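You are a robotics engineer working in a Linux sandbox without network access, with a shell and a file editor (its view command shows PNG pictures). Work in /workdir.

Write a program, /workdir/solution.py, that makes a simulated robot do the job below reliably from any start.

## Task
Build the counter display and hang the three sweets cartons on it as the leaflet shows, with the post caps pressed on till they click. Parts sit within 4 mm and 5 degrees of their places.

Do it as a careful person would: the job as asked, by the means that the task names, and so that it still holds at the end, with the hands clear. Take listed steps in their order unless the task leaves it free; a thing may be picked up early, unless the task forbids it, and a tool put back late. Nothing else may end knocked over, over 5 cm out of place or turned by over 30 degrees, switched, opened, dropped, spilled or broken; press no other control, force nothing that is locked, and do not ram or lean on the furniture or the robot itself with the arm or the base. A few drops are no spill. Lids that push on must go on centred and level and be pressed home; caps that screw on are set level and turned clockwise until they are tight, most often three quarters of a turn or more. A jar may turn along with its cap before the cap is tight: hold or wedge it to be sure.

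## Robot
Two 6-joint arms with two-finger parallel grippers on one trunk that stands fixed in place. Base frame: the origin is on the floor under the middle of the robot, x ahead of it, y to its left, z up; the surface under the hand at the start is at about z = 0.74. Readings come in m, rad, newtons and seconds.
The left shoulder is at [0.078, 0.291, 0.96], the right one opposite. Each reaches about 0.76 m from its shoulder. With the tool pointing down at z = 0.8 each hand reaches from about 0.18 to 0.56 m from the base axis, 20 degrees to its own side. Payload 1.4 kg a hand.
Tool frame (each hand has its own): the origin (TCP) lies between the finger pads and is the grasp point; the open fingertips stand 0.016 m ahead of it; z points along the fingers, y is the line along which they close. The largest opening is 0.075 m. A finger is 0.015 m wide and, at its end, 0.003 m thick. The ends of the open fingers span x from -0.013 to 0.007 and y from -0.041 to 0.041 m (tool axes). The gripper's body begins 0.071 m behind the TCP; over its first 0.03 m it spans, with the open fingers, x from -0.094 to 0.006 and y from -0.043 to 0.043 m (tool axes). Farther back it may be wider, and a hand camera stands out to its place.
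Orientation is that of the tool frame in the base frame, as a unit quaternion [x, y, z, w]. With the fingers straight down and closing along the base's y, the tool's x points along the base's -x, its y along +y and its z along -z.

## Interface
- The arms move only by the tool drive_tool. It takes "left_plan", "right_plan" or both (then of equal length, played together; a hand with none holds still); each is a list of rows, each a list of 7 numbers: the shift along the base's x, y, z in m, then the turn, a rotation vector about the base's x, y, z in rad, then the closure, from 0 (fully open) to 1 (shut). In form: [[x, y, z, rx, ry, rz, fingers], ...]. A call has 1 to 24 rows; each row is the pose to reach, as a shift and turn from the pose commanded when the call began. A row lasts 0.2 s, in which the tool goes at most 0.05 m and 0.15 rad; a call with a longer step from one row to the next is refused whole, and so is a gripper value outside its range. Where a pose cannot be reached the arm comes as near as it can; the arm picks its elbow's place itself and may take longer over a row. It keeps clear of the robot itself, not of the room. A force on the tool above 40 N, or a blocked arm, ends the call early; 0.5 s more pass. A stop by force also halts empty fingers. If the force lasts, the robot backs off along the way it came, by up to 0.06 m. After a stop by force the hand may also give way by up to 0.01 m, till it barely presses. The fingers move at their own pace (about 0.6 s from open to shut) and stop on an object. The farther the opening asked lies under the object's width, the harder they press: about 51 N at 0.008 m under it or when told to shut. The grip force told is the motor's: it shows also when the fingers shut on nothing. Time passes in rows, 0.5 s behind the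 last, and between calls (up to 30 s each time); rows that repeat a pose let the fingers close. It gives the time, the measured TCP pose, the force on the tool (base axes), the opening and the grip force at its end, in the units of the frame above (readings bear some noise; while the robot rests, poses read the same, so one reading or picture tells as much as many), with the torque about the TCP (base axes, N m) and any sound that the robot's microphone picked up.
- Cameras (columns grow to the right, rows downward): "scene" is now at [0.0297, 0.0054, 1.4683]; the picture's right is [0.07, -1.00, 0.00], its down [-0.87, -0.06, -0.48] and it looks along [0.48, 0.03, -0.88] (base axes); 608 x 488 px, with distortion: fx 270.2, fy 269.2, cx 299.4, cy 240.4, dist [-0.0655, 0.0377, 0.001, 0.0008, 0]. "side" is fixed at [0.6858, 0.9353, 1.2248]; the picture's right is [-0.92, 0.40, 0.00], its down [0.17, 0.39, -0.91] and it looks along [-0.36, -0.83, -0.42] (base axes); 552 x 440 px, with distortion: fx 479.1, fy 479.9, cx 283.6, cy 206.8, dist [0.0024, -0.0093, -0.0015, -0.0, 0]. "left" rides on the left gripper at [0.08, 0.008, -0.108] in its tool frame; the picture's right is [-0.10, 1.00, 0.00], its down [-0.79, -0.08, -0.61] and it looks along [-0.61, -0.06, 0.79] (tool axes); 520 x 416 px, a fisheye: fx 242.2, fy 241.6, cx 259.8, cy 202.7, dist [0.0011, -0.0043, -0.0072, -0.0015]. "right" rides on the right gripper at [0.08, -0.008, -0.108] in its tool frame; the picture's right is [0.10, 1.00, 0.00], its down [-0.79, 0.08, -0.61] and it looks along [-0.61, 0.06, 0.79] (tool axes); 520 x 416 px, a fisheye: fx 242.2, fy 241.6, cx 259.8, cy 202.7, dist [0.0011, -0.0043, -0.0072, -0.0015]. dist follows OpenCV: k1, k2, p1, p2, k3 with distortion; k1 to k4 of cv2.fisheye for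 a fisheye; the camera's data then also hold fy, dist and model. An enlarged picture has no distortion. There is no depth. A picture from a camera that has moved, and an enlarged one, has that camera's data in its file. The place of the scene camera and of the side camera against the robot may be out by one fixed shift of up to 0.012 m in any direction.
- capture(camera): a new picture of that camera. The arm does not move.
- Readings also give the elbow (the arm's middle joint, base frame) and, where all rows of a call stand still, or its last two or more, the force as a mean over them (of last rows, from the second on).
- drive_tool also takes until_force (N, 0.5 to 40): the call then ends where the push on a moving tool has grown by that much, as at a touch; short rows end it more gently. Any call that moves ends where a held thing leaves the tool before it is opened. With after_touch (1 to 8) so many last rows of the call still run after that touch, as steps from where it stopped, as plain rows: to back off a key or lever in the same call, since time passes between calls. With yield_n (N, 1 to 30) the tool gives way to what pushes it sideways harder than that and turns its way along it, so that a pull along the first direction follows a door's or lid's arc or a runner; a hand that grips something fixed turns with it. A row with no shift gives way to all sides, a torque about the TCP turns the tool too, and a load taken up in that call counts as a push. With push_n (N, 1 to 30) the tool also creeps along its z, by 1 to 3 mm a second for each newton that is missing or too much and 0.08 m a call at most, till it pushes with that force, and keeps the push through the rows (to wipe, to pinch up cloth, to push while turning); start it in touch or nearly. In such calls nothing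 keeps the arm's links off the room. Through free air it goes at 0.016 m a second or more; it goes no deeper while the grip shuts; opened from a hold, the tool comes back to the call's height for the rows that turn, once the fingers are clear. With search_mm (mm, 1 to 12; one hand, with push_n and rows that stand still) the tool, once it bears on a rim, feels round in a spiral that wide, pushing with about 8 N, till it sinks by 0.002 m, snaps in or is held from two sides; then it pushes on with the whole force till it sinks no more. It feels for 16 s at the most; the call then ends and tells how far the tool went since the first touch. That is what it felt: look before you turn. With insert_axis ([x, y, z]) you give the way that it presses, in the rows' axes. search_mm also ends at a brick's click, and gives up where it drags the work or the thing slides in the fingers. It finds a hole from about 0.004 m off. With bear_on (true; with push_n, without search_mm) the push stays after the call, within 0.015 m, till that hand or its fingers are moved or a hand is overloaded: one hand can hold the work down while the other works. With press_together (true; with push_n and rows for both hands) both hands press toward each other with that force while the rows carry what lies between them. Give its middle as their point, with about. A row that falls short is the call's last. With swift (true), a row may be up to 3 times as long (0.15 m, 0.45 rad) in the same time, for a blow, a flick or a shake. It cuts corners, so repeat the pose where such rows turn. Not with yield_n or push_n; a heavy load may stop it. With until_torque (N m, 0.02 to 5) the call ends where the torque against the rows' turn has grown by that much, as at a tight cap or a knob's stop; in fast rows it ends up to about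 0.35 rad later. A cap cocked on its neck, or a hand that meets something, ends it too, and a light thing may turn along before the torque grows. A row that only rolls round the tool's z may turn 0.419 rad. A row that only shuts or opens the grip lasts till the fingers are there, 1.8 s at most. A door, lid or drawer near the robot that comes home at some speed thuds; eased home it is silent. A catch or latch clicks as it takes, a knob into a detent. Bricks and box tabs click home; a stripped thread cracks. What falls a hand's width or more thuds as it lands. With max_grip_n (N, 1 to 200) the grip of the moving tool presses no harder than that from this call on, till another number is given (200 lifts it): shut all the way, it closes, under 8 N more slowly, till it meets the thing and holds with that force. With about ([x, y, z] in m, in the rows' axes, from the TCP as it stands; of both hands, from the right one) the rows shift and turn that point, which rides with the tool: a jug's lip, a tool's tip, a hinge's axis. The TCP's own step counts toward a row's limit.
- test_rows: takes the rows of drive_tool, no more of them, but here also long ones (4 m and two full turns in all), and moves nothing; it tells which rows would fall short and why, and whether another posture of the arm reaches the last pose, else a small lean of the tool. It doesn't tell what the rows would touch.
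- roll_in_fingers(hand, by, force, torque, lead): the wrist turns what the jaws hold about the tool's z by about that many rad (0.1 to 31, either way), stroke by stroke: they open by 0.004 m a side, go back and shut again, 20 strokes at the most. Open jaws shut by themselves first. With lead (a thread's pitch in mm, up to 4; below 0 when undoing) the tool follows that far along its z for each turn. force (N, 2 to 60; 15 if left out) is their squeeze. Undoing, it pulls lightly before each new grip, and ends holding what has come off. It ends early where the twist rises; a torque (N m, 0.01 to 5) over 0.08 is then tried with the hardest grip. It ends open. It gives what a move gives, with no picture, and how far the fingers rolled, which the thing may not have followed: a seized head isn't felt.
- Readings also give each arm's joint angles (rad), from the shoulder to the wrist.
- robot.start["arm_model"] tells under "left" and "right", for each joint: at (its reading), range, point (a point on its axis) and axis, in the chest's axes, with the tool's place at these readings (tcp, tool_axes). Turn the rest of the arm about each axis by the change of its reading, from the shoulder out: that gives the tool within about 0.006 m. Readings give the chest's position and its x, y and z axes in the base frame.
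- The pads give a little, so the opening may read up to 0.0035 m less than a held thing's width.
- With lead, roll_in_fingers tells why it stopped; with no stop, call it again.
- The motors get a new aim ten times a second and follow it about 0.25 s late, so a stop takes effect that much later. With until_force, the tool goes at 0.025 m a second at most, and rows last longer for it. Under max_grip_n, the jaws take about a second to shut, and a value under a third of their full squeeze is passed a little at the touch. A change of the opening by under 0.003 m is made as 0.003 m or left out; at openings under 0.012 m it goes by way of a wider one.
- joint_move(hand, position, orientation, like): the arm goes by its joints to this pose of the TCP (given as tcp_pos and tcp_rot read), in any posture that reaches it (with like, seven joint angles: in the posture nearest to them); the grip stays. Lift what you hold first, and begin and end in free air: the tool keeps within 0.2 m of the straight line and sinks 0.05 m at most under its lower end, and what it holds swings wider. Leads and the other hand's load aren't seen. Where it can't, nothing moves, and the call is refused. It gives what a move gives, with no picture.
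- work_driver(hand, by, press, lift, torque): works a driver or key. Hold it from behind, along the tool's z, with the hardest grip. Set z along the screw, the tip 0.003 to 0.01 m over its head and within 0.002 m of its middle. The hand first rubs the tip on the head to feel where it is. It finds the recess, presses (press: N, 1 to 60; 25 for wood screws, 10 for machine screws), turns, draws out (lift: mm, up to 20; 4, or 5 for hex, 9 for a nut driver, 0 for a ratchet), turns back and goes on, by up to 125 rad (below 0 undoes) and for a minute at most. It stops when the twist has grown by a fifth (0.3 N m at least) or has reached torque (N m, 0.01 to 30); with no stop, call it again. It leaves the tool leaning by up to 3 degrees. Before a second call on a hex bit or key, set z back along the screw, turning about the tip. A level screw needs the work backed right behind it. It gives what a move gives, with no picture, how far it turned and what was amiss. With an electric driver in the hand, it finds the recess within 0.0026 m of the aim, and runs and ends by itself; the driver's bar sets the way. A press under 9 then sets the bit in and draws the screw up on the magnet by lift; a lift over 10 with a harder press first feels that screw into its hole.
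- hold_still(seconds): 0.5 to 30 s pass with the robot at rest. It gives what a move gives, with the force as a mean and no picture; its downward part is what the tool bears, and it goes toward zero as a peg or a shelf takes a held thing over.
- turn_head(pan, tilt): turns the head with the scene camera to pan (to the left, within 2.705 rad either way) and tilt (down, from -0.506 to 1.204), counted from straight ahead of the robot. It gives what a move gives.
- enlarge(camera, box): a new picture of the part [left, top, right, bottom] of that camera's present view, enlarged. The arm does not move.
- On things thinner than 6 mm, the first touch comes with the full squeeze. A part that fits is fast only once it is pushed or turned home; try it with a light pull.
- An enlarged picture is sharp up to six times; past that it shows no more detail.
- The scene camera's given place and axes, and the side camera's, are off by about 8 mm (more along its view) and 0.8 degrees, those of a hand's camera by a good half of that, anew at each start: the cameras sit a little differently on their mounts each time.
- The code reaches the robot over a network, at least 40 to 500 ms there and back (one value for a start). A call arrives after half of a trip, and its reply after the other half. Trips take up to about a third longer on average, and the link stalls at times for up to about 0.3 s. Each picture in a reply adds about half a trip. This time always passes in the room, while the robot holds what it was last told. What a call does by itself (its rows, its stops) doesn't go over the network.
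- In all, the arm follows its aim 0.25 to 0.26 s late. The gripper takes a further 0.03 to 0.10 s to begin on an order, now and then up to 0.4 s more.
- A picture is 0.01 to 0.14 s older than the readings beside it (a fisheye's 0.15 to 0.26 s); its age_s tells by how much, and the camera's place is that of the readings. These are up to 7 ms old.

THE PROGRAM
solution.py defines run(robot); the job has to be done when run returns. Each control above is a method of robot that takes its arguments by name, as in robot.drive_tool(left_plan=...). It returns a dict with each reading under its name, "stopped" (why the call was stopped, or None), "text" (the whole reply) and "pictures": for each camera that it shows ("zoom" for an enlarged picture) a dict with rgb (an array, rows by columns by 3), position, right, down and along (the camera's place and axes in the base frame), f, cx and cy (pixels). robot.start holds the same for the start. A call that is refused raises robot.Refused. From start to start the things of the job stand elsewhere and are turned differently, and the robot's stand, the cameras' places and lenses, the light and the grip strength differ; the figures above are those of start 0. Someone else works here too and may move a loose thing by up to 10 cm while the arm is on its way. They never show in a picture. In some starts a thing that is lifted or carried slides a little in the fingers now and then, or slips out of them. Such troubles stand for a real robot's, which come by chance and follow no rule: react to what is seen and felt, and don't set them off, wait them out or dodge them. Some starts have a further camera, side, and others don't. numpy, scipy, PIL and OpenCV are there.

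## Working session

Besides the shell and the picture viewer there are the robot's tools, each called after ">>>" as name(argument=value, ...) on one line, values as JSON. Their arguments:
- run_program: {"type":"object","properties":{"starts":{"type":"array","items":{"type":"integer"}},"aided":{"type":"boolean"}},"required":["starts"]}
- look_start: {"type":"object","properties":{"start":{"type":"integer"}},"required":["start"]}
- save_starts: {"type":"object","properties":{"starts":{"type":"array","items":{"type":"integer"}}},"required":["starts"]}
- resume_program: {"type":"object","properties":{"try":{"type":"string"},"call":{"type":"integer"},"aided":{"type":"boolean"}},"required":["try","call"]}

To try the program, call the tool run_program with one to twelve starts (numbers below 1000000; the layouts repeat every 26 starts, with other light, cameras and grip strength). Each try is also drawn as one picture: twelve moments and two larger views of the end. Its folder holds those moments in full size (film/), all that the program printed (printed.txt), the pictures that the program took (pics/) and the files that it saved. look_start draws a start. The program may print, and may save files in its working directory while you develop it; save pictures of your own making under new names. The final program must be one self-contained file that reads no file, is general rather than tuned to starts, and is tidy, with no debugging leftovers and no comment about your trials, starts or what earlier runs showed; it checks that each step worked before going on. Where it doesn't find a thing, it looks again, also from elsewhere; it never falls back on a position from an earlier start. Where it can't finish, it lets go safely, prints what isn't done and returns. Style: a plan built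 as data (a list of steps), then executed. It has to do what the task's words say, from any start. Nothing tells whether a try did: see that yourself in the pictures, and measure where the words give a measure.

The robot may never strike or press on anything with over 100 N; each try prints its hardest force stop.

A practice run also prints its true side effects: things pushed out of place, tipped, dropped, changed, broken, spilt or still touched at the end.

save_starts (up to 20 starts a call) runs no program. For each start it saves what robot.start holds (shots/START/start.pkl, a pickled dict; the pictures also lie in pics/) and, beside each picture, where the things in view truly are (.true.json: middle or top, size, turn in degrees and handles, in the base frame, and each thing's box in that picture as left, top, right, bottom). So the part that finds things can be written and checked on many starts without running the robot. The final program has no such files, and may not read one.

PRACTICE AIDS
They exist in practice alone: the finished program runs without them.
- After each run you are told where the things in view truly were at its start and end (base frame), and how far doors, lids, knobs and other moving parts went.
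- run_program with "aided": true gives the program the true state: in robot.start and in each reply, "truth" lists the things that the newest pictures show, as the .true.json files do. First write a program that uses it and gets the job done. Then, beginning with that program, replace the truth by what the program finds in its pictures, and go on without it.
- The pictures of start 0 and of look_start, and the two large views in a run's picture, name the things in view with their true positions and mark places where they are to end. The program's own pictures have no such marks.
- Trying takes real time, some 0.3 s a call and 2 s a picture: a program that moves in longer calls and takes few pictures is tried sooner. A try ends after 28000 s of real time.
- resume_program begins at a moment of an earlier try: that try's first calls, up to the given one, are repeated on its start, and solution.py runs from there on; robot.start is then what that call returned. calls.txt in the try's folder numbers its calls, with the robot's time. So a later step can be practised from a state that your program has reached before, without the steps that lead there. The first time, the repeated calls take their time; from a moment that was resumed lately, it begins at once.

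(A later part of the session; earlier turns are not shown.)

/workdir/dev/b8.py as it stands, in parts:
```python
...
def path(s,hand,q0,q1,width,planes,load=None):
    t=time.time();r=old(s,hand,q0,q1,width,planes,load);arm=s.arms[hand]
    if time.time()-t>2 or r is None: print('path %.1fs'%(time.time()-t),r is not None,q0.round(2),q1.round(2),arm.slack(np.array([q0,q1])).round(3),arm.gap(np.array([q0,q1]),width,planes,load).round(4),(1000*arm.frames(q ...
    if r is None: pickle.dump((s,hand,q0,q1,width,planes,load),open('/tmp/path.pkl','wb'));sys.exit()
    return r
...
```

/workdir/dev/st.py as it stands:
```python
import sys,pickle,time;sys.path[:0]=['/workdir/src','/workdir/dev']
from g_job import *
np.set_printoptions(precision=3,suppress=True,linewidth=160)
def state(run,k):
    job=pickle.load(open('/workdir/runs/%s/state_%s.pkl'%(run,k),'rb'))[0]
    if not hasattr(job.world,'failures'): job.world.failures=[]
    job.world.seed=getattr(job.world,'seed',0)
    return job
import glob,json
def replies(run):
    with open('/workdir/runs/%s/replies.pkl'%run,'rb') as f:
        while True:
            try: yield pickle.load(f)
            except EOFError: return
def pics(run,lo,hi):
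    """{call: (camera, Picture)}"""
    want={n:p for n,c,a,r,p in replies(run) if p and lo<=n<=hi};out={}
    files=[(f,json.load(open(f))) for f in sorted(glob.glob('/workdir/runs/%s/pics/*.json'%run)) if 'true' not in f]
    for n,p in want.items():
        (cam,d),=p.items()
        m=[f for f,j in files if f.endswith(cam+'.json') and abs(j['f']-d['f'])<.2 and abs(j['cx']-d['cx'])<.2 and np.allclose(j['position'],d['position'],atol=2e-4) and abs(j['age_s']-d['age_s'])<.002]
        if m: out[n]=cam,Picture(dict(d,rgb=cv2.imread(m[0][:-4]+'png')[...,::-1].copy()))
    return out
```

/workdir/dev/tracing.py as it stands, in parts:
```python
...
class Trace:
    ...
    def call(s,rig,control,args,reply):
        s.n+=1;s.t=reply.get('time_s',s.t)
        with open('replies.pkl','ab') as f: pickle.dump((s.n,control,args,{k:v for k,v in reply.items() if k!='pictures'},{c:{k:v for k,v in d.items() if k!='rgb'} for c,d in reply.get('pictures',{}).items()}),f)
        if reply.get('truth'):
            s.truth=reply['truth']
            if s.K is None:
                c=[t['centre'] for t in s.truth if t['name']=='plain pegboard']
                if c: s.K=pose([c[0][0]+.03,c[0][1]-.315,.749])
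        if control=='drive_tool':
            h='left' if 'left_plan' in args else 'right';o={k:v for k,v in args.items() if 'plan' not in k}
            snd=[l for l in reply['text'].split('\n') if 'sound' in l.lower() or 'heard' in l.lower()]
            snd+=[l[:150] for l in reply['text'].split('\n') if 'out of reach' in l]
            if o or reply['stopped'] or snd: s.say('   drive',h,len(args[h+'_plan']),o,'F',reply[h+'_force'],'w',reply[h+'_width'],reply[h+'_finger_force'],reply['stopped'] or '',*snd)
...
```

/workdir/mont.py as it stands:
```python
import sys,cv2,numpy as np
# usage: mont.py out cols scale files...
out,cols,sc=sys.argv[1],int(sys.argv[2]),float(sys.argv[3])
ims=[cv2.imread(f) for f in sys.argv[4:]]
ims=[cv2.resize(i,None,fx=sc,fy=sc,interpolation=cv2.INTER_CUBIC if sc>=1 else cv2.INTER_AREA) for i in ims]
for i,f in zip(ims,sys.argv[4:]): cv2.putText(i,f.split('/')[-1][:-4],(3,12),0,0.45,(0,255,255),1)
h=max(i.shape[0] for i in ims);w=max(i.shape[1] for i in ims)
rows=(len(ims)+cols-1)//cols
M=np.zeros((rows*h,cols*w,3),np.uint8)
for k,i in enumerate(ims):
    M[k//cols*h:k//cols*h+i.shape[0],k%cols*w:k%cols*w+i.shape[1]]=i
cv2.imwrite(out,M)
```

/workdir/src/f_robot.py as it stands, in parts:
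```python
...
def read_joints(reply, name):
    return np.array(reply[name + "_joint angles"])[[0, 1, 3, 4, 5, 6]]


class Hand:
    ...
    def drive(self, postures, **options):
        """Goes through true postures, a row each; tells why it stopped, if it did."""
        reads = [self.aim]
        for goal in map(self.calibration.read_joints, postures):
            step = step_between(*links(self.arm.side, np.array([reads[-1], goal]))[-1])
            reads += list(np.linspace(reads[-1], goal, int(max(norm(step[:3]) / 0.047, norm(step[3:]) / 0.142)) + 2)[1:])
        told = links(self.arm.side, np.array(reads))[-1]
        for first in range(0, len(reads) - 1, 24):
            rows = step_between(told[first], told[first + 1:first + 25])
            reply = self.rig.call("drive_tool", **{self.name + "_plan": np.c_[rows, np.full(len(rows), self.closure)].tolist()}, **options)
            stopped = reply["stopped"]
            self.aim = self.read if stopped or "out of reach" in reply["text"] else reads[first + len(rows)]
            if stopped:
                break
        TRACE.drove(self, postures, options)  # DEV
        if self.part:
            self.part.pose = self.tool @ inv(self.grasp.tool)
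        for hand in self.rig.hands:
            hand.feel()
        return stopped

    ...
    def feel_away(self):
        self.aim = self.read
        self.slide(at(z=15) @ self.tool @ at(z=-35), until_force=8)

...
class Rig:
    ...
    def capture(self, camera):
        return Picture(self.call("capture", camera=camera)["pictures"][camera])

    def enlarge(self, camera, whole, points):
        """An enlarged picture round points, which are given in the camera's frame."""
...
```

```bash
cd /workdir/dev; cat > /tmp/q2.py <<'E'
import sys; sys.path.insert(0,'/workdir/dev')
from st import *
import os
Q=[];ev=[]
for d in sorted(glob.glob('/workdir/runs/0[12]*')):
    run=os.path.basename(d)
    if not os.path.exists(d+'/replies.pkl'): continue
    prev=None
    for n,c,a,r,p in replies(run):
        if c!='drive_tool' or 'left_joint angles' not in r: continue
        h='left' if 'left_plan' in a else 'right'
        q=read_joints(r,h);Q.append(q)
        if 'out of reach' in r['text'] or r['stopped'] and 'until_force' not in a:
            l=[x for x in r['text'].split('\n') if 'out of reach' in x]
            ev.append((run,n,h,q,(l or [r['stopped']])[0][:170]))
Q=np.array(Q);print(len(Q));print((JOINT_HIGH-np.sort(Q,0)[-8:]));print(np.sort(Q,0)[:5]-JOINT_LOW)
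print(np.histogram(JOINT_HIGH[3]-Q[:,3],np.arange(0,.2,.01))[0])
for e in ev[-25:]: print(*e)
E
python3 /tmp/q2.py | cut -c1-260
```

```text
7644
[[ 1.605  0.663  0.495  0.002  0.201  0.136]
 [ 1.6    0.661  0.494  0.002  0.196  0.129]
 [ 1.586  0.659  0.494 -0.     0.185  0.083]
 [ 1.584  0.654  0.49  -0.     0.18   0.082]
 [ 1.583  0.652  0.488 -0.003  0.159  0.082]
 [ 1.576  0.647  0.485 -0.003  0.152  0.08 ]
 [ 1.565  0.638  0.481 -0.005  0.147  0.054]
 [ 1.494  0.637  0.457 -0.005  0.135  0.042]]
[[1.459 0.66  0.225 0.019 0.14  0.061]
 [1.461 0.686 0.229 0.023 0.206 0.068]
 [1.462 0.691 0.23  0.025 0.229 0.096]
 [1.464 0.691 0.234 0.026 0.236 0.115]
 [1.464 0.882 0.244 0.026 0.237 0.115]]
[ 52  19  10   4   5  15   4  10  11  25  34  52  50  66  97  86  92 100 102]
017_start125 461 right [-0.016  0.616  0.96   1.529  1.164  1.564] right hand out of reach, approached as far as the arm can: row 1 (row 1: joint 4 at its end (1 is at the shoulder); short by 0.011 m and 0.052 rad)
017_start125 462 right [-0.016  0.616  0.96   1.529  1.164  1.564] right hand out of reach, approached as far as the arm can: row 1 (row 1: joint 4 at its end (1 is at the shoulder); short by 0.011 m and 0.052 rad)
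017_start125 463 right [-0.016  0.616  0.96   1.529  1.164  1.564] right hand out of reach, approached as far as the arm can: row 1 (row 1: joint 4 at its end (1 is at the shoulder); short by 0.01 m and 0.052 rad)
017_start125 467 right [-0.016  0.616  0.96   1.529  1.166  1.564] right hand out of reach, approached as far as the arm can: row 1 (row 1: joint 4 at its end (1 is at the shoulder); short by 0.011 m and 0.052 rad)
017_start125 468 right [-0.016  0.616  0.96   1.529  1.166  1.564] right hand out of reach, approached as far as the arm can: row 1 (row 1: joint 4 at its end (1 is at the shoulder); short by 0.011 m and 0.052 rad)
017_start125 469 right [-0.016  0.616  0.958  1.529  1.166  1.564] right hand out of reach, approached as far as the arm can: row 1 (row 1: joint 4 at its end (1 is at the shoulder); short by 0.011 m and 0.052 rad)
017_start125 473 right [-0.016  0.616  0.958  1.529  1.166  1.564] right hand out of reach, approached as far as the arm can: row 1 (row 1: joint 4 at its end (1 is at the shoulder); short by 0.01 m and 0.052 rad)
017_start125 474 right [-0.016  0.616  0.958  1.529  1.166  1.564] right hand out of reach, approached as far as the arm can: row 1 (row 1: joint 4 at its end (1 is at the shoulder); short by 0.011 m and 0.052 rad)
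017_start125 475 right [-0.016  0.616  0.958  1.529  1.166  1.564] right hand out of reach, approached as far as the arm can: row 1 (row 1: joint 4 at its end (1 is at the shoulder); short by 0.01 m and 0.052 rad)
017_start125 483 right [-0.016  0.611  0.97   1.52   1.164  1.564] right hand out of reach, approached as far as the arm can: row 1 (row 1: joint 4 at its end (1 is at the shoulder); short by 0.01 m and 0.052 rad)
017_start125 484 right [-0.016  0.611  0.97   1.52   1.164  1.564] right hand out of reach, approached as far as the arm can: row 1 (row 1: joint 4 at its end (1 is at the shoulder); short by 0.01 m and 0.052 rad)
017_start125 485 right [-0.016  0.611  0.969  1.52   1.164  1.564] right hand out of reach, approached as far as the arm can: row 1 (row 1: joint 4 at its end (1 is at the shoulder); short by 0.009 m and 0.052 rad)
017_start125 489 right [-0.016  0.611  0.969  1.52   1.164  1.564] right hand out of reach, approached as far as the arm can: row 1 (row 1: joint 4 at its end (1 is at the shoulder); short by 0.009 m and 0.052 rad)
017_start125 490 right [-0.016  0.611  0.969  1.52   1.164  1.564] right hand out of reach, approached as far as the arm can: row 1 (row 1: joint 4 at its end (1 is at the shoulder); short by 0.009 m and 0.052 rad)
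017_start125 491 right [-0.016  0.611  0.969  1.52   1.164  1.564] right hand out of reach, approached as far as the arm can: row 1 (row 1: joint 4 at its end (1 is at the shoulder); short by 0.01 m and 0.052 rad)
017_start125 495 right [-0.016  0.611  0.969  1.52   1.164  1.564] right hand out of reach, approached as far as the arm can: row 1 (row 1: joint 4 at its end (1 is at the shoulder); short by 0.009 m and 0.052 rad)
017_start125 496 right [-0.016  0.611  0.969  1.52   1.164  1.564] right hand out of reach, approached as far as the arm can: row 1 (row 1: joint 4 at its end (1 is at the shoulder); short by 0.009 m and 0.052 rad)
017_start125 497 right [-0.016  0.611  0.969  1.52   1.164  1.564] right hand out of reach, approached as far as the arm can: row 1 (row 1: joint 4 at its end (1 is at the shoulder); short by 0.009 m and 0.052 rad)
019_start132 437 left [-1.1   -0.024  1.353  1.529  1.545 -0.073] left hand out of reach, approached as far as the arm can: row 5 (row 5: joint 4 at its end (1 is at the shoulder); short by 0.01 m and 0.0 rad)
019_start137 441 left [0.084 0.248 1.15  1.534 1.623 1.634] left hand out of reach, approached as far as the arm can: row 2 (row 2: joint 4 at its end (1 is at the shoulder); short by 0.012 m and 0.0 rad)
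019_start144 183 left [1.082 0.326 1.546 0.555 2.429 0.756] stopped in row 11 (left hand): the held thing left the tool; the commanded pose is now the measured one
019_start149 354 left [0.829 0.276 1.393 0.735 1.92  0.754] stopped in row 11 (left hand): the held thing left the tool; the commanded pose is now the measured one
020_start163 278 left [ 0.316  0.597  0.792  1.529  0.824 -1.129] left hand out of reach, approached as far as the arm can: row 1 (row 1: joint 4 at its end (1 is at the shoulder); short by 0.004 m and 0.017 rad)
022_start164 244 right [ 0.209 -0.122  2.192  0.278  1.281  0.007] stopped in row 7 (right hand): the held thing left the tool; the commanded pose is now the measured one
022_start164 437 left [ 1.112  0.497  1.665 -0.382  2.587  0.859] stopped in row 5 (left hand): the held thing left the tool; the commanded pose is now the measured one
```

```bash
cd /workdir; sed -n 318,327p runs/021_start1000/calls.txt; cat > solution.py <<'E'
def run(robot):
    s = robot.start
    print(s["text"][:900])
    r = robot.capture(camera="scene")
    r = robot.enlarge(camera="scene", box=[200, 110, 400, 270])
    print([(t["name"], t.get("centre"), t.get("yaw"), t.get("tilt")) for t in r["truth"] if any(w in t["name"] for w in ("sign", "post", "notched"))])
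    r = robot.capture(camera="left")
    try:
        r = robot.capture(camera="side")
    except Exception as e:
        print(e)
    r = robot.drive_tool(left_plan=[[0, 0, -0.005 * k, 0, 0, 0, 1] for k in range(1, 4)])
    print(r["text"][:700])
    r = robot.enlarge(camera="scene", box=[200, 110, 400, 270])
    print([(t["name"], t.get("centre"), t.get("yaw"), t.get("tilt")) for t in r["truth"] if any(w in t["name"] for w in ("sign",))])
E
```

```text
318 503.2 s drive_tool
319 504.2 s drive_tool
320 505.2 s drive_tool
321 506.8 s drive_tool
322 511.5 s drive_tool
323 516.3 s drive_tool
324 518.9 s drive_tool
325 520.9 s drive_tool
326 521.1 s capture
327 521.5 s enlarge
```

>>> resume_program(try="021_start1000", call=324, aided=true)

```text
start 1000: the program ran to its end; ended at 522 s after 6 calls; force stops 0; side effects: stand sign is still touched; stand post0 is still touched; picture: runs/023_start1000/film.png
truly, at the start (base frame, m): grooved post middle [0.56, -0.2, 0.874], turned -90.0 degrees; grooved post middle [0.56, -0.29, 0.874], turned -90.0 degrees; plain pegboard middle [0.435, 0.345, 0.784], turned -90.0 degrees; notched pegboard middle [0.525, 0.345, 0.791], turned -90.0 degrees; header sign middle [0.345, 0.345, 0.774], turned -90.0 degrees; display hook middle [0.438, -0.19, 0.781], turned -90.0 degrees; red sweets carton middle [0.284, -0.178, 0.797], turned 180.0 degrees; display hook middle [0.438, -0.26, 0.781], turned -90.0 degrees; yellow sweets carton middle [0.481, -0.392, 0.797], turned -46.0 degrees; display hook middle [0.438, -0.33, 0.781], turned -90.0 degrees; pink sweets carton middle [0.303, -0.268, 0.797], turned -160.0 degrees; post cap middle [0.303, 0.362, 0.757], turned 176.0 degrees; post cap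 middle [0.35, -0.205, 0.757], turned 55.0 degrees; stand board middle [0.435, 0.03, 0.769], turned -90.0 degrees; stand foot middle [0.465, 0.03, 0.771], turned -90.0 degrees
truly, at the end (base frame, m): grooved post middle [0.488, 0.15, 0.884], turned -90.0 degrees; grooved post middle [0.489, -0.091, 0.884], turned -90.0 degrees; plain pegboard middle [0.489, 0.029, 0.829], turned -90.0 degrees; notched pegboard middle [0.488, 0.029, 0.906], turned -90.0 degrees; header sign middle [0.487, 0.028, 0.995], turned -90.0 degrees; display hook middle [0.46, 0.1, 0.922], turned -90.0 degrees; red sweets carton middle [0.284, -0.178, 0.797], turned 180.0 degrees; display hook middle [0.46, 0.029, 0.922], turned -90.0 degrees; yellow sweets carton middle [0.481, -0.392, 0.797], turned -46.0 degrees; display hook middle [0.461, -0.041, 0.922], turned -90.0 degrees; pink sweets carton middle [0.303, -0.268, 0.797], turned -160.0 degrees; post cap middle [0.303, 0.362, 0.757], turned 176.0 degrees; post cap middle [0.35, -0.205, 0.757], turned 55.0 degrees; stand foot middle [0.465, 0.03, 0.771], turned -90.0 degrees; stand board middle [0.435, 0.03, 0.769], turned -90.0 degrees; leaflet middle [0.75, 0.271, 0.873], turned -84.0 degrees
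time_s: 518.9
left_tcp_pos: [0.4899, 0.0629, 1.02]
left_tcp_rot: [0.7, -0.653, 0.21, 0.199]
left_force: [-2.4, 0.6, -1.5]
left_wrist_torque: [-0.03, -0.04, -0.01]
left_width: 0.0051
left_finger_force: 54.6
left_joint angles: [0.251, 0.604, 0.0, 1.094, 1.241, 1.014, 1.951]
left_elbow: [0.2241, 0.2581, 1.1771]
right_tcp_pos: [0.1902, -0.5553, 1.0633]
right_tcp_rot: [0.54, 0.823, -0.092, 0.154]
right_force: [-0.2, 0.1, -0.5]
right_wrist_torque: [0.03, 0.02, 0.0]
right_width: 0.0168
right_finger_force: 0.1
right_joint angles: [-1.105, -0.061, 0.0, 1.548, 1.295, 1.576, 0.056]
right_elbow: [0.062, -0.303, 1.2241]
left joints allow a turn about the tool's z of: [1.047, 0.0]
chest position: [0.0, -0.0001, 0.9599]
chest axes: [[1.0, 0.0, 0.0], [0.0, 1.0, 0.0], [0.0, 0.0, 1.0]]
head pan, tilt: [0.0, 0.949]
stopped in row 4 (left hand): the force on the tool changed by as much as was asked; the com
[('grooved post', [0.489, 0.15, 0.884], -90.0, 1), ('grooved post', [0.489, -0.09, 0.884], -90.0, 1), ('notched pegboard', [0.488, 0.029, 0.906], -90.0, 1), ('header sign', [0.487, 0.029, 0.994], -90.0, 0), ('post cap', [0.303, 0.362, 0.757], 176.0, 0), ('post cap', [0.35, -0.205, 0.757], 55.0, 0)]
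time_s: 521.8
left_tcp_pos: [0.4893, 0.0625, 1.0173]
left_tcp_rot: [0.697, -0.652, 0.222, 0.199]
left_force: [-0.7, 0.5, 20.0]
left_wrist_torque: [2.26, 0.31, 0.06]
left_width: 0.0051
left_finger_force: 54.3
left_joint angles: [0.251, 0.578, 0.0, 1.154, 1.185, 1.005, 1.955]
left_elbow: [0.2191, 0.259, 1.1811]
right_tcp_pos: [0.1902, -0.5552, 1.0633]
right_tcp_rot: [0.54, 0.823, -0.092, 0.154]
right_force: [0.6, 1.2, 0.3]
right_wrist_torque: [0.0, -0.01, -0.04]
right_width: 0.0168
right_finger_force: 0.0
right_joint angles: [-1.105, -0.061, 0.0, 1.548, 1.295, 1.576, 0.056]
right_elbow: [0.062, -0.303, 1.2241]
left joints allow a turn about the tool's z of: [1.396, 0.0]
chest position: [-0.000
[('header sign', [0.487, 0.028, 0.995], -90.0, 2)]
```

```bash
cd /workdir/runs/023_start1000/pics; ls | grep png; python3 ../../../mont.py /tmp/a.png 2 1.3 $(ls *.png | tail -4)
```

```text
369_scene.png
370_zoom.png
371_left.png
372_side.png
374_zoom.png
```

View /tmp/a.png

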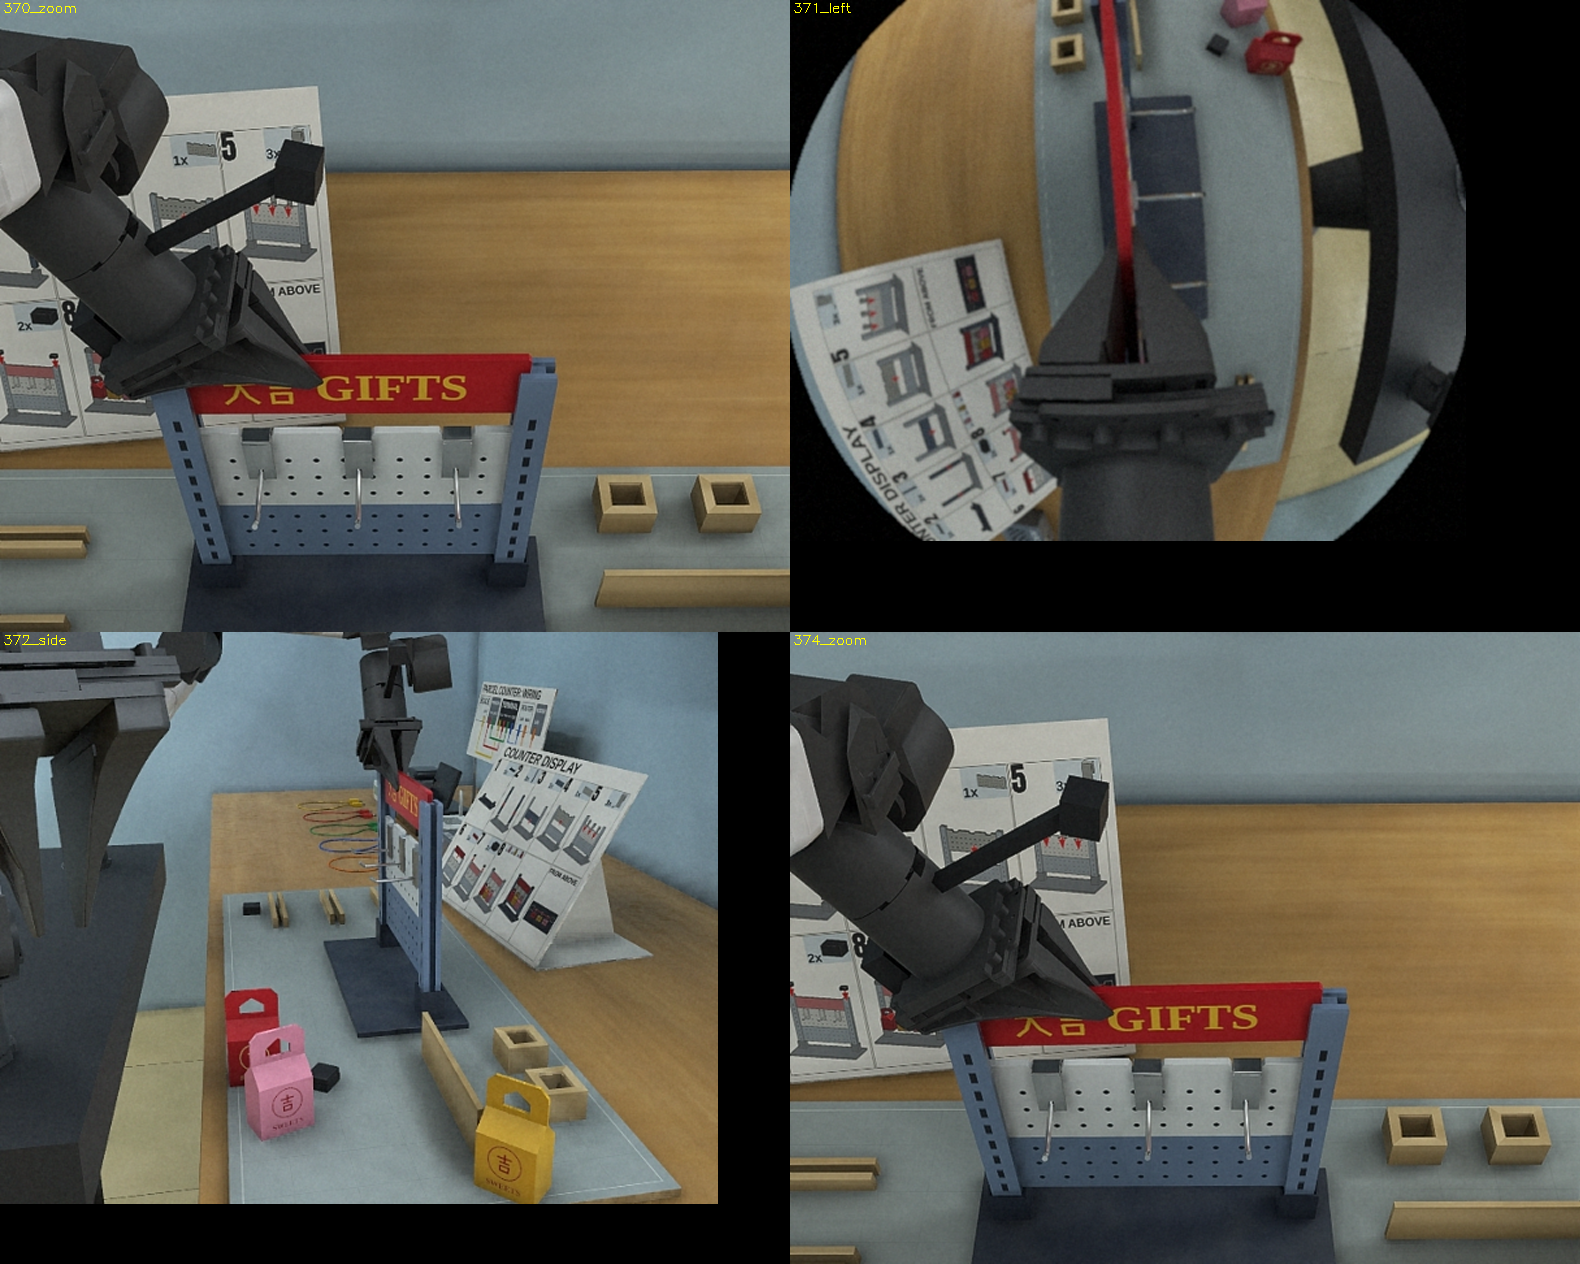

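```bash
cd /workdir; grep -n -B1 -A32 "^LIMBS" src/b_shapes.py | cut -c1-170; sed -n 330,470p src/c_planning.py | grep -v '^$'
```

```text
145-             solid(box((-15, 75), span(14), (-131, -117))), solid(box((71, 105), span(23), (-140, -104))), spacing=12, pad=3)
146:LIMBS = [Shape(solid(box(*size)), spacing=28, pad=8) for size in (
147-    (span(45, 10), span(48), (-110, 40)), (span(42), span(46), (-40, 305)),
148-    ((-10, 250), span(38), (18, 98)), ((-35, 100), span(38), (-108, 38)))]
149-
150-
151-def hand_bodies(T, width):
152-    """The hand's shapes with their poses, for tool poses T and openings."""
153-    shift = np.asarray(width)[..., None] * Y / 2
154-    return [(PALM, T)] + [(shape, T @ pose(s * shift)) for s in (1, -1) for shape in FINGERS[s]]
155-
156-
157-TRUNK = Shape(solid(box((-80, 138), span(455), (795, 848))), solid(box((-65, 15), span(40), (848, 1400))),
158-              solid(box((-70, 70), span(70), (1400, 1520))))
159-# The arms refuse to come nearer to the trunk than this, going by their own readings.
160-GUARD = Shape(solid(prism(*[[(x, y, z) for x, z in ((-100, 775), (148, 775), (160, 787), (160, 858), (148, 870), (-100, 870))]
161-                            for y in span(478)])), solid(box((-65, 40), span(65), (848, 1400))), spacing=2000)
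162-
163-
164-# ---------------------------------------------------------------- the kit
165-
166-TABLE_Z, MAT_Z = -9, 749
167-POST_X, POST_Y, POST_TOP = 25, 120, 260
168-NOTCHES = (70, 0, -70)
169-HOLDERS = ((95, -230), (95, -320))
170-RACK_Y, RACKS = 315, {"sign": -120, "plain": -30, "notched": 60}
171-RAIL_Y, RAIL_TOP = (-220, -290, -360), 50
172-MAT_X, MAT_Y = (-210, 150), span(450)
173-
174-TABLE_X, TABLE_Y = (-255, 470), (-630, 560)
175-MAT = Shape(box(MAT_X, MAT_Y, (TABLE_Z + 0.5, 0)), spacing=1000)
176-STANDS = Shape(*[box(span(21.5, x), span(23.5, y), (0, 30)) for x, y in HOLDERS],
177-               *[box((x + s * 4, x + s * 11.7), span(70, RACK_Y), (0, 17.5)) for x in RACKS.values() for s in (-1, 1)],
178-               box(span(3), span(95, RAIL_Y[1]), (0, RAIL_TOP)), spacing=1000)
    def __init__(self, kit):
        self.parts = []
        self.rng = np.random.default_rng(0)
        self.seed = 0           # plans drawn with one seed agree with each other
        self.failures = []      # hands and tool poses with which something went wrong
        self.grasps = {kind: all_grasps(kind) for kind in PINCHES}
        self.place(kit)
    def place(self, kit):
        """Sets the kit frame's pose in the robot's base frame."""
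        self.kit = kit
        self.arms = [Arm(name, kit) for name in HANDS]
    def lots(self, draw=0):
        return np.random.default_rng([self.seed, draw])
    def furniture(self):
        return [(shape, np.eye(4)) for shape in (TABLE, MAT, STANDS, ROOM)] + [(TRUNK, inv(self.kit))]
    def standing(self, without=()):
        """All bodies but the table and the mat."""
        return self.bodies(without)[2:]
    def bodies(self, without=()):
        return self.furniture() + [(p.shape, p.pose) for p in self.parts if p not in without and p.pose is not None]
    def loose(self):
        return [p for p in self.parts if p.seat and p.seat.name == "table"]
    def in_seat(self, name):
        return next((p for p in self.parts if p.seat and p.seat.name == name), None)
    def mates(self, seat):
        return [part for name in seat.mates if (part := self.in_seat(name))]
    def as_built(self, seat):
        """The seat, moved along with the parts that make it."""
        mates = self.mates(seat)
        if not mates:
            return seat
        ideal, real = (np.vstack([apply(T(p), p.shape.corners) for p in mates]) for T in (lambda p: p.seat.pose, lambda p: p.pose))
        R = Rotation.align_vectors(real - real.mean(0), ideal - ideal.mean(0))[0].as_matrix()
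        return replace(seat, pose=pose(real.mean(0) - R @ ideal.mean(0), R) @ seat.pose)
    def sits_well(self, part):
        shift, angle = (6, 15) if part.kind == "cap" else (3.5, 4.5)
        return same_pose(part, self.as_built(part.seat).pose, part.pose, shift * MM, angle * DEG)
    def planes(self, hand, without=()):
        """What this hand has to keep clear of, with the other arm parked."""
        return planes_of(self.bodies(without) + self.arms[1 - hand].bodies(PARKED, OPEN))
    def misgiving(self, place, grasps):
        """A cost for each grasp that would bring a hand to about where it has failed before."""
        cost = np.zeros(len(grasps))
        for hand, T in self.failures if len(grasps) else ():
            cost += 1.2 * (grasps.hand == hand) * np.exp(-norm(step_between(T, place @ grasps.tool) / sigmas(30, 20), axis=1) ** 2)
        return cost
    def reach(self, part, seat, grasps, without=()):
        """The cost of each grasp at a seat (inf if it cannot be had), and the shift by which the open hand backs off."""
        cost, back = np.full(len(grasps), np.inf), np.zeros((len(grasps), 3))
        stops = seat.poses()
        way = np.concatenate([seat.pose[None]] + [straight(a, b, 0.03) for a, b in zip(stops, stops[1:])])
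        others = planes_of((p.shape, p.pose) for p in self.loose() if p is not part and p not in without)
        if gap(part.shape, way[-1:], others).min() < 0:
            return cost, back
        for hand, arm in enumerate(self.arms):
            i = np.flatnonzero(grasps.hand == hand)
            q = arm.solve(way @ grasps.tool[i, None])
            slack = np.where(np.abs(np.diff(q, axis=1)).max((1, 2)) < 0.7, arm.slack(q).min(1) + 10 * grasps.leeway[i], -1)
            i, q, slack = (a[slack > LEAST_SLACK] for a in (i, q, slack))
            if not len(i):
                continue
            planes = self.planes(hand, (part, *without))
            clear = arm.gap(q[:, 0], opening(grasps.width[i]), planes) + grasps.leeway[i]
            i, q, slack, clear = (a[clear > 0] for a in (i, q, slack, clear))
            if not len(i):
                continue
            further = arm.gap(q.reshape(-1, 6), np.repeat(grasps.width[i], len(way)), planes).reshape(len(i), -1)
            clear = np.minimum(clear, further.min(1) + grasps.leeway[i])
            i, slack, clear = (a[clear > 0] for a in (i, slack, clear))
            ease, back[i] = self.back_off(arm, part.shape, seat.pose, grasps[i], planes)
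            cost[i] = ease + 0.05 / slack + 3 * MM / (clear + 1.5 * MM)
        return cost + self.misgiving(seat.pose, grasps), back
    @staticmethod
    def back_off(arm, shape, place, grasps, planes):
        """The best straight way for the open hand away from a part: its cost, and the shift in the tool's frame."""
        cost, back = np.full(len(grasps), np.inf), np.zeros((len(grasps), 3))
        own = planes_of([(shape, place)])
        for k, shift in enumerate(BACK_SHIFTS):
            i = np.flatnonzero(cost > 0.5 + 0.1 * k)
            if not len(i):
                break
            q = arm.solve(place @ grasps.tool[i, None] @ pose(np.array([0, 0.25, 0.5, 1])[:, None] * shift))
            slack = np.where(np.abs(np.diff(q, axis=1)).max((1, 2)) < 0.7, arm.slack(q).min(1) + 10 * grasps.leeway[i], -1)
            i, q = i[slack > LEAST_SLACK], q[slack > LEAST_SLACK, 1:]
            if not len(i):
                continue
            clear = arm.gap(q.reshape(-1, 6), np.repeat(opening(grasps.width[i]), 3), np.concatenate([planes, own])).reshape(-1, 3)
            clear += grasps.leeway[i, None]
            new = np.where((clear.min(1) > 0) & (clear[:, 2] > 4 * MM), 0.1 * k + 4 * MM / np.maximum(clear[:, 2], MM), np.inf)
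            i, new = i[new < cost[i]], new[new < cost[i]]
            cost[i], back[i] = new, shift
        return cost, back
    def at_seats(self, part, seats, grasps, without):
        """For each grasp the cost at the best of the seats, and that seat's index."""
        costs = np.array([self.reach(part, seat, grasps, without)[0] + seat.cost for seat in seats])
        return costs.min(0), costs.argmin(0)
    def pickups(self, part, without=()):
        """The grasps with which a part can be taken from where it is. Odd ones are sought where the usual ones are few."""
        def possible(grasps):
            return grasps.plus(self.reach(part, replace(part.seat, pose=part.pose), grasps, without)[0])
        found = possible(self.grasps[part.kind])
        if len(found) < 8 and part.seat.name == "table":
            grasps = random_grasps(part.kind, self.lots(), 120000)
            grasps = grasps[np.isfinite(self.hopes(part.pose[None], grasps, LEAST_SLACK, TABLE_Z * MM)[0])]
            grasps = grasps[hand_gap(part.pose @ grasps.tool, opening(grasps.width), MAT.planes) > 0]
            found = found.also(possible(fitting(part.kind, grasps[:3000])))
        return found
    def enders(self, part, goal, without=()):
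        """The grasps with which a part can be brought into the goal seat."""
        grasps = self.grasps[part.kind]
        return grasps.plus(self.at_seats(part, variants(part.kind, goal), grasps, without)[0])
    def built(self, kinds=("post", "hook", *RACKS)):
        """The world as it will be when the parts of these kinds are in the display, with no loose things."""
        later = copy.copy(self)
        later.parts = [p for p in self.parts if p.kind not in (*kinds, *SET_DOWN)]
        later.parts += [Part(kind, kind, seat.pose, seat) for kind in kinds for seat in SEAT_LIST if seat.name.startswith(TAKES[kind][-1])]
        return later
    def hardship(self, part):
        """How hard a part is to pick up: the mean cost of the few best grasps."""
        return np.sort(np.r_[self.pickups(part).cost, [9] * 6])[:6].mean()
```

```bash
cd /workdir; sed -n 1,146p src/b_shapes.py | grep -v '^$' | cut -c1-170
```

```text
from a_geometry import *  # DEV
# ---------------------------------------------------------------- shapes
FACES, GROUP = 12, 16
FAR = 0.04
class Shape:
    """Edges to look for, convex solids that hide and obstruct, and surface points that must stay clear."""
    def __init__(self, *pieces, spacing=10, pad=0):
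        edges = [e for edges, _ in pieces for e in edges]
        self.edges = np.array([e[:2] for e in edges], float).reshape(-1, 2, 3) * MM
        self.radii = np.array([e[2] if len(e) > 2 else 0 for e in edges]) * MM
        hulls = [ConvexHull(np.array(v, float) * MM) for _, solids in pieces for v in solids]
        self.planes = np.array([self._planes(h) for h in hulls]).reshape(-1, FACES, 4)
        self.corners = np.vstack([h.points for h in hulls] or [self.edges.reshape(-1, 3)])
        self.hulls = [h.points for h in hulls]
        self.centre = (self.corners.min(0) + self.corners.max(0)) / 2
        self.radius = norm(self.corners - self.centre, axis=1).max()
        self.pad = pad * MM
        if hulls:
            groups = np.array(self._groups(np.vstack([self._skin(h, spacing * MM) for h in hulls])))
            self.points = groups.reshape(-1, 3)
            self.groups = np.ascontiguousarray(np.insert(groups, 3, 1, axis=2).transpose(0, 2, 1), np.float32)
            self.middles = self.groups.mean(2)
            self.spreads = norm(self.groups - self.middles[..., None], axis=1).max(1)
    def bare(self):
        """The same shape with no edges to look for."""
        other = copy.copy(self)
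        other.edges, other.radii = self.edges[:0], self.radii[:0]
        return other
    @staticmethod
    def _planes(hull):
        bounds = np.vstack([np.c_[np.eye(3), -hull.max_bound], np.c_[-np.eye(3), hull.min_bound]])
        planes = np.unique(hull.equations.round(6) + 0.0, axis=0)
        extra = [b for b in bounds if (planes[:, :3] @ b[:3]).max() < 0.999]
        return np.resize(np.vstack([planes, *extra]), (FACES, 4))
    @staticmethod
    def _skin(hull, spacing):
        found = []
        for a, b, c in hull.points[hull.simplices]:
            for u in np.linspace(0, 1, int(max(norm(b - a), norm(c - a)) / spacing * 2) + 2):
                found.append(np.linspace(a + u * (b - a), a + u * (c - a), int(u * norm(c - b) / spacing * 2) + 2))
        found = np.vstack(found)
        depth = np.sort(found @ Shape._planes(hull)[:, :3].T + Shape._planes(hull)[:, 3], axis=1)
        found = found[np.argsort(-(depth > -1e-6).sum(1), kind="stable")]
        return np.vstack([hull.points, found[np.unique((found / spacing).round(), axis=0, return_index=True)[1]]])
    @staticmethod
    def _groups(points):
        if len(points) <= GROUP:
            return [np.resize(points, (GROUP, 3))]
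        points = points[np.argsort(points[:, np.ptp(points, axis=0).argmax()])]
        half = GROUP * max(1, round(len(points) / GROUP / 2))
        return Shape._groups(points[:half]) + Shape._groups(points[half:])
def loop(P):
    return [(P[i - 1], P[i]) for i in range(len(P))]
def prism(A, B):
    return loop(A) + loop(B) + list(zip(A, B)), [list(A) + list(B)]
def rect(x, y, z):
    return [(x[0], y[0], z), (x[1], y[0], z), (x[1], y[1], z), (x[0], y[1], z)]
def box(x, y, z):
    return prism(rect(x, y, z[0]), rect(x, y, z[1]))
def plate(x, outline):
    return prism(*[[(face, y, z) for y, z in outline] for face in x])
def rounded(edges, radius):
    """The outlines of rods along these edges, which lie to either side as seen from the camera."""
    return [(a, b, s * radius) for a, b in edges for s in (1, -1)]
def span(half, middle=0):
    return middle - half, middle + half
def lines(piece):
    return piece[0], []
def solid(piece):
    return [], piece[1]
def planes_of(bodies):
    """The solids of (shape, pose) pairs as planes in the outer frame."""
    return np.concatenate([np.zeros((0, FACES, 4))] + [shape.planes @ inv(T) for shape, T in bodies])
def gap(shape, T, planes):
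    """For each of the poses T, how far the shape stays from the solids; at most FAR."""
    out = np.full(len(T), FAR)
    if not len(planes) or not len(T):
        return out
    planes, T = planes.astype(np.float32), T.astype(np.float32)
    centres = T @ np.append(shape.centre, 1).astype(np.float32)
    s, i = np.nonzero((np.swapaxes(planes, 0, 1) @ centres.T).max(0) < FAR + shape.radius + shape.pad)
    local = planes[s] @ T[i]
    g, k = np.nonzero((shape.middles @ local.transpose(1, 2, 0)).max(0) < FAR / 2 + shape.spreads[:, None] + shape.pad)
    distances = np.ascontiguousarray(np.swapaxes(local[k] @ shape.groups[g], 0, 1))
    np.minimum.at(out, i[k], distances.max(0).min(1) - shape.pad)
    return out
def hidden(P, eye, planes, skin=0.0004):
    """Which points have a solid between them and the eye."""
    at_eye = planes @ np.append(eye, 1)
    outside = at_eye.max(1) + 2 * min(skin, 0) > 0
    planes, at_eye = planes[outside], at_eye[outside]
    height = (planes[..., :3] @ P.T + planes[..., 3:] + skin).astype(np.float32)
    rise = at_eye[..., None].astype(np.float32) + skin - height
    t = -height / np.where(np.abs(rise) < 1e-9, 1e-9, rise)
    return (np.where(rise < 0, t, 0).max(1).clip(0) < np.where(rise >= 0, t, 1).min(1).clip(None, 1)).any(0)
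# ---------------------------------------------------------------- the robot's shape
OPEN = 0.075
HAND_SIGHT = np.array([-0.61, 0, 0.79])
def finger(s, z, x, thick, **kw):
    return Shape(solid(prism(*[rect((x[i], 7), (0, s * thick[i]), z[i]) for i in (0, 1)])), **kw)
FINGERS = {s: [finger(s, (16, -15), (-5, -34), (3, 10), spacing=3.5),
               finger(s, (-15, -62), (-34, -100), (10, 29), spacing=9, pad=0.5)] for s in (1, -1)}
PALM = Shape(solid(box((-94, 7), span(43), (-85, -62))), solid(box((-90, -12), span(31), (-190, -85))),
             solid(box((-15, 75), span(14), (-131, -117))), solid(box((71, 105), span(23), (-140, -104))), spacing=12, pad=3)
LIMBS = [Shape(solid(box(*size)), spacing=28, pad=8) for size in (
```

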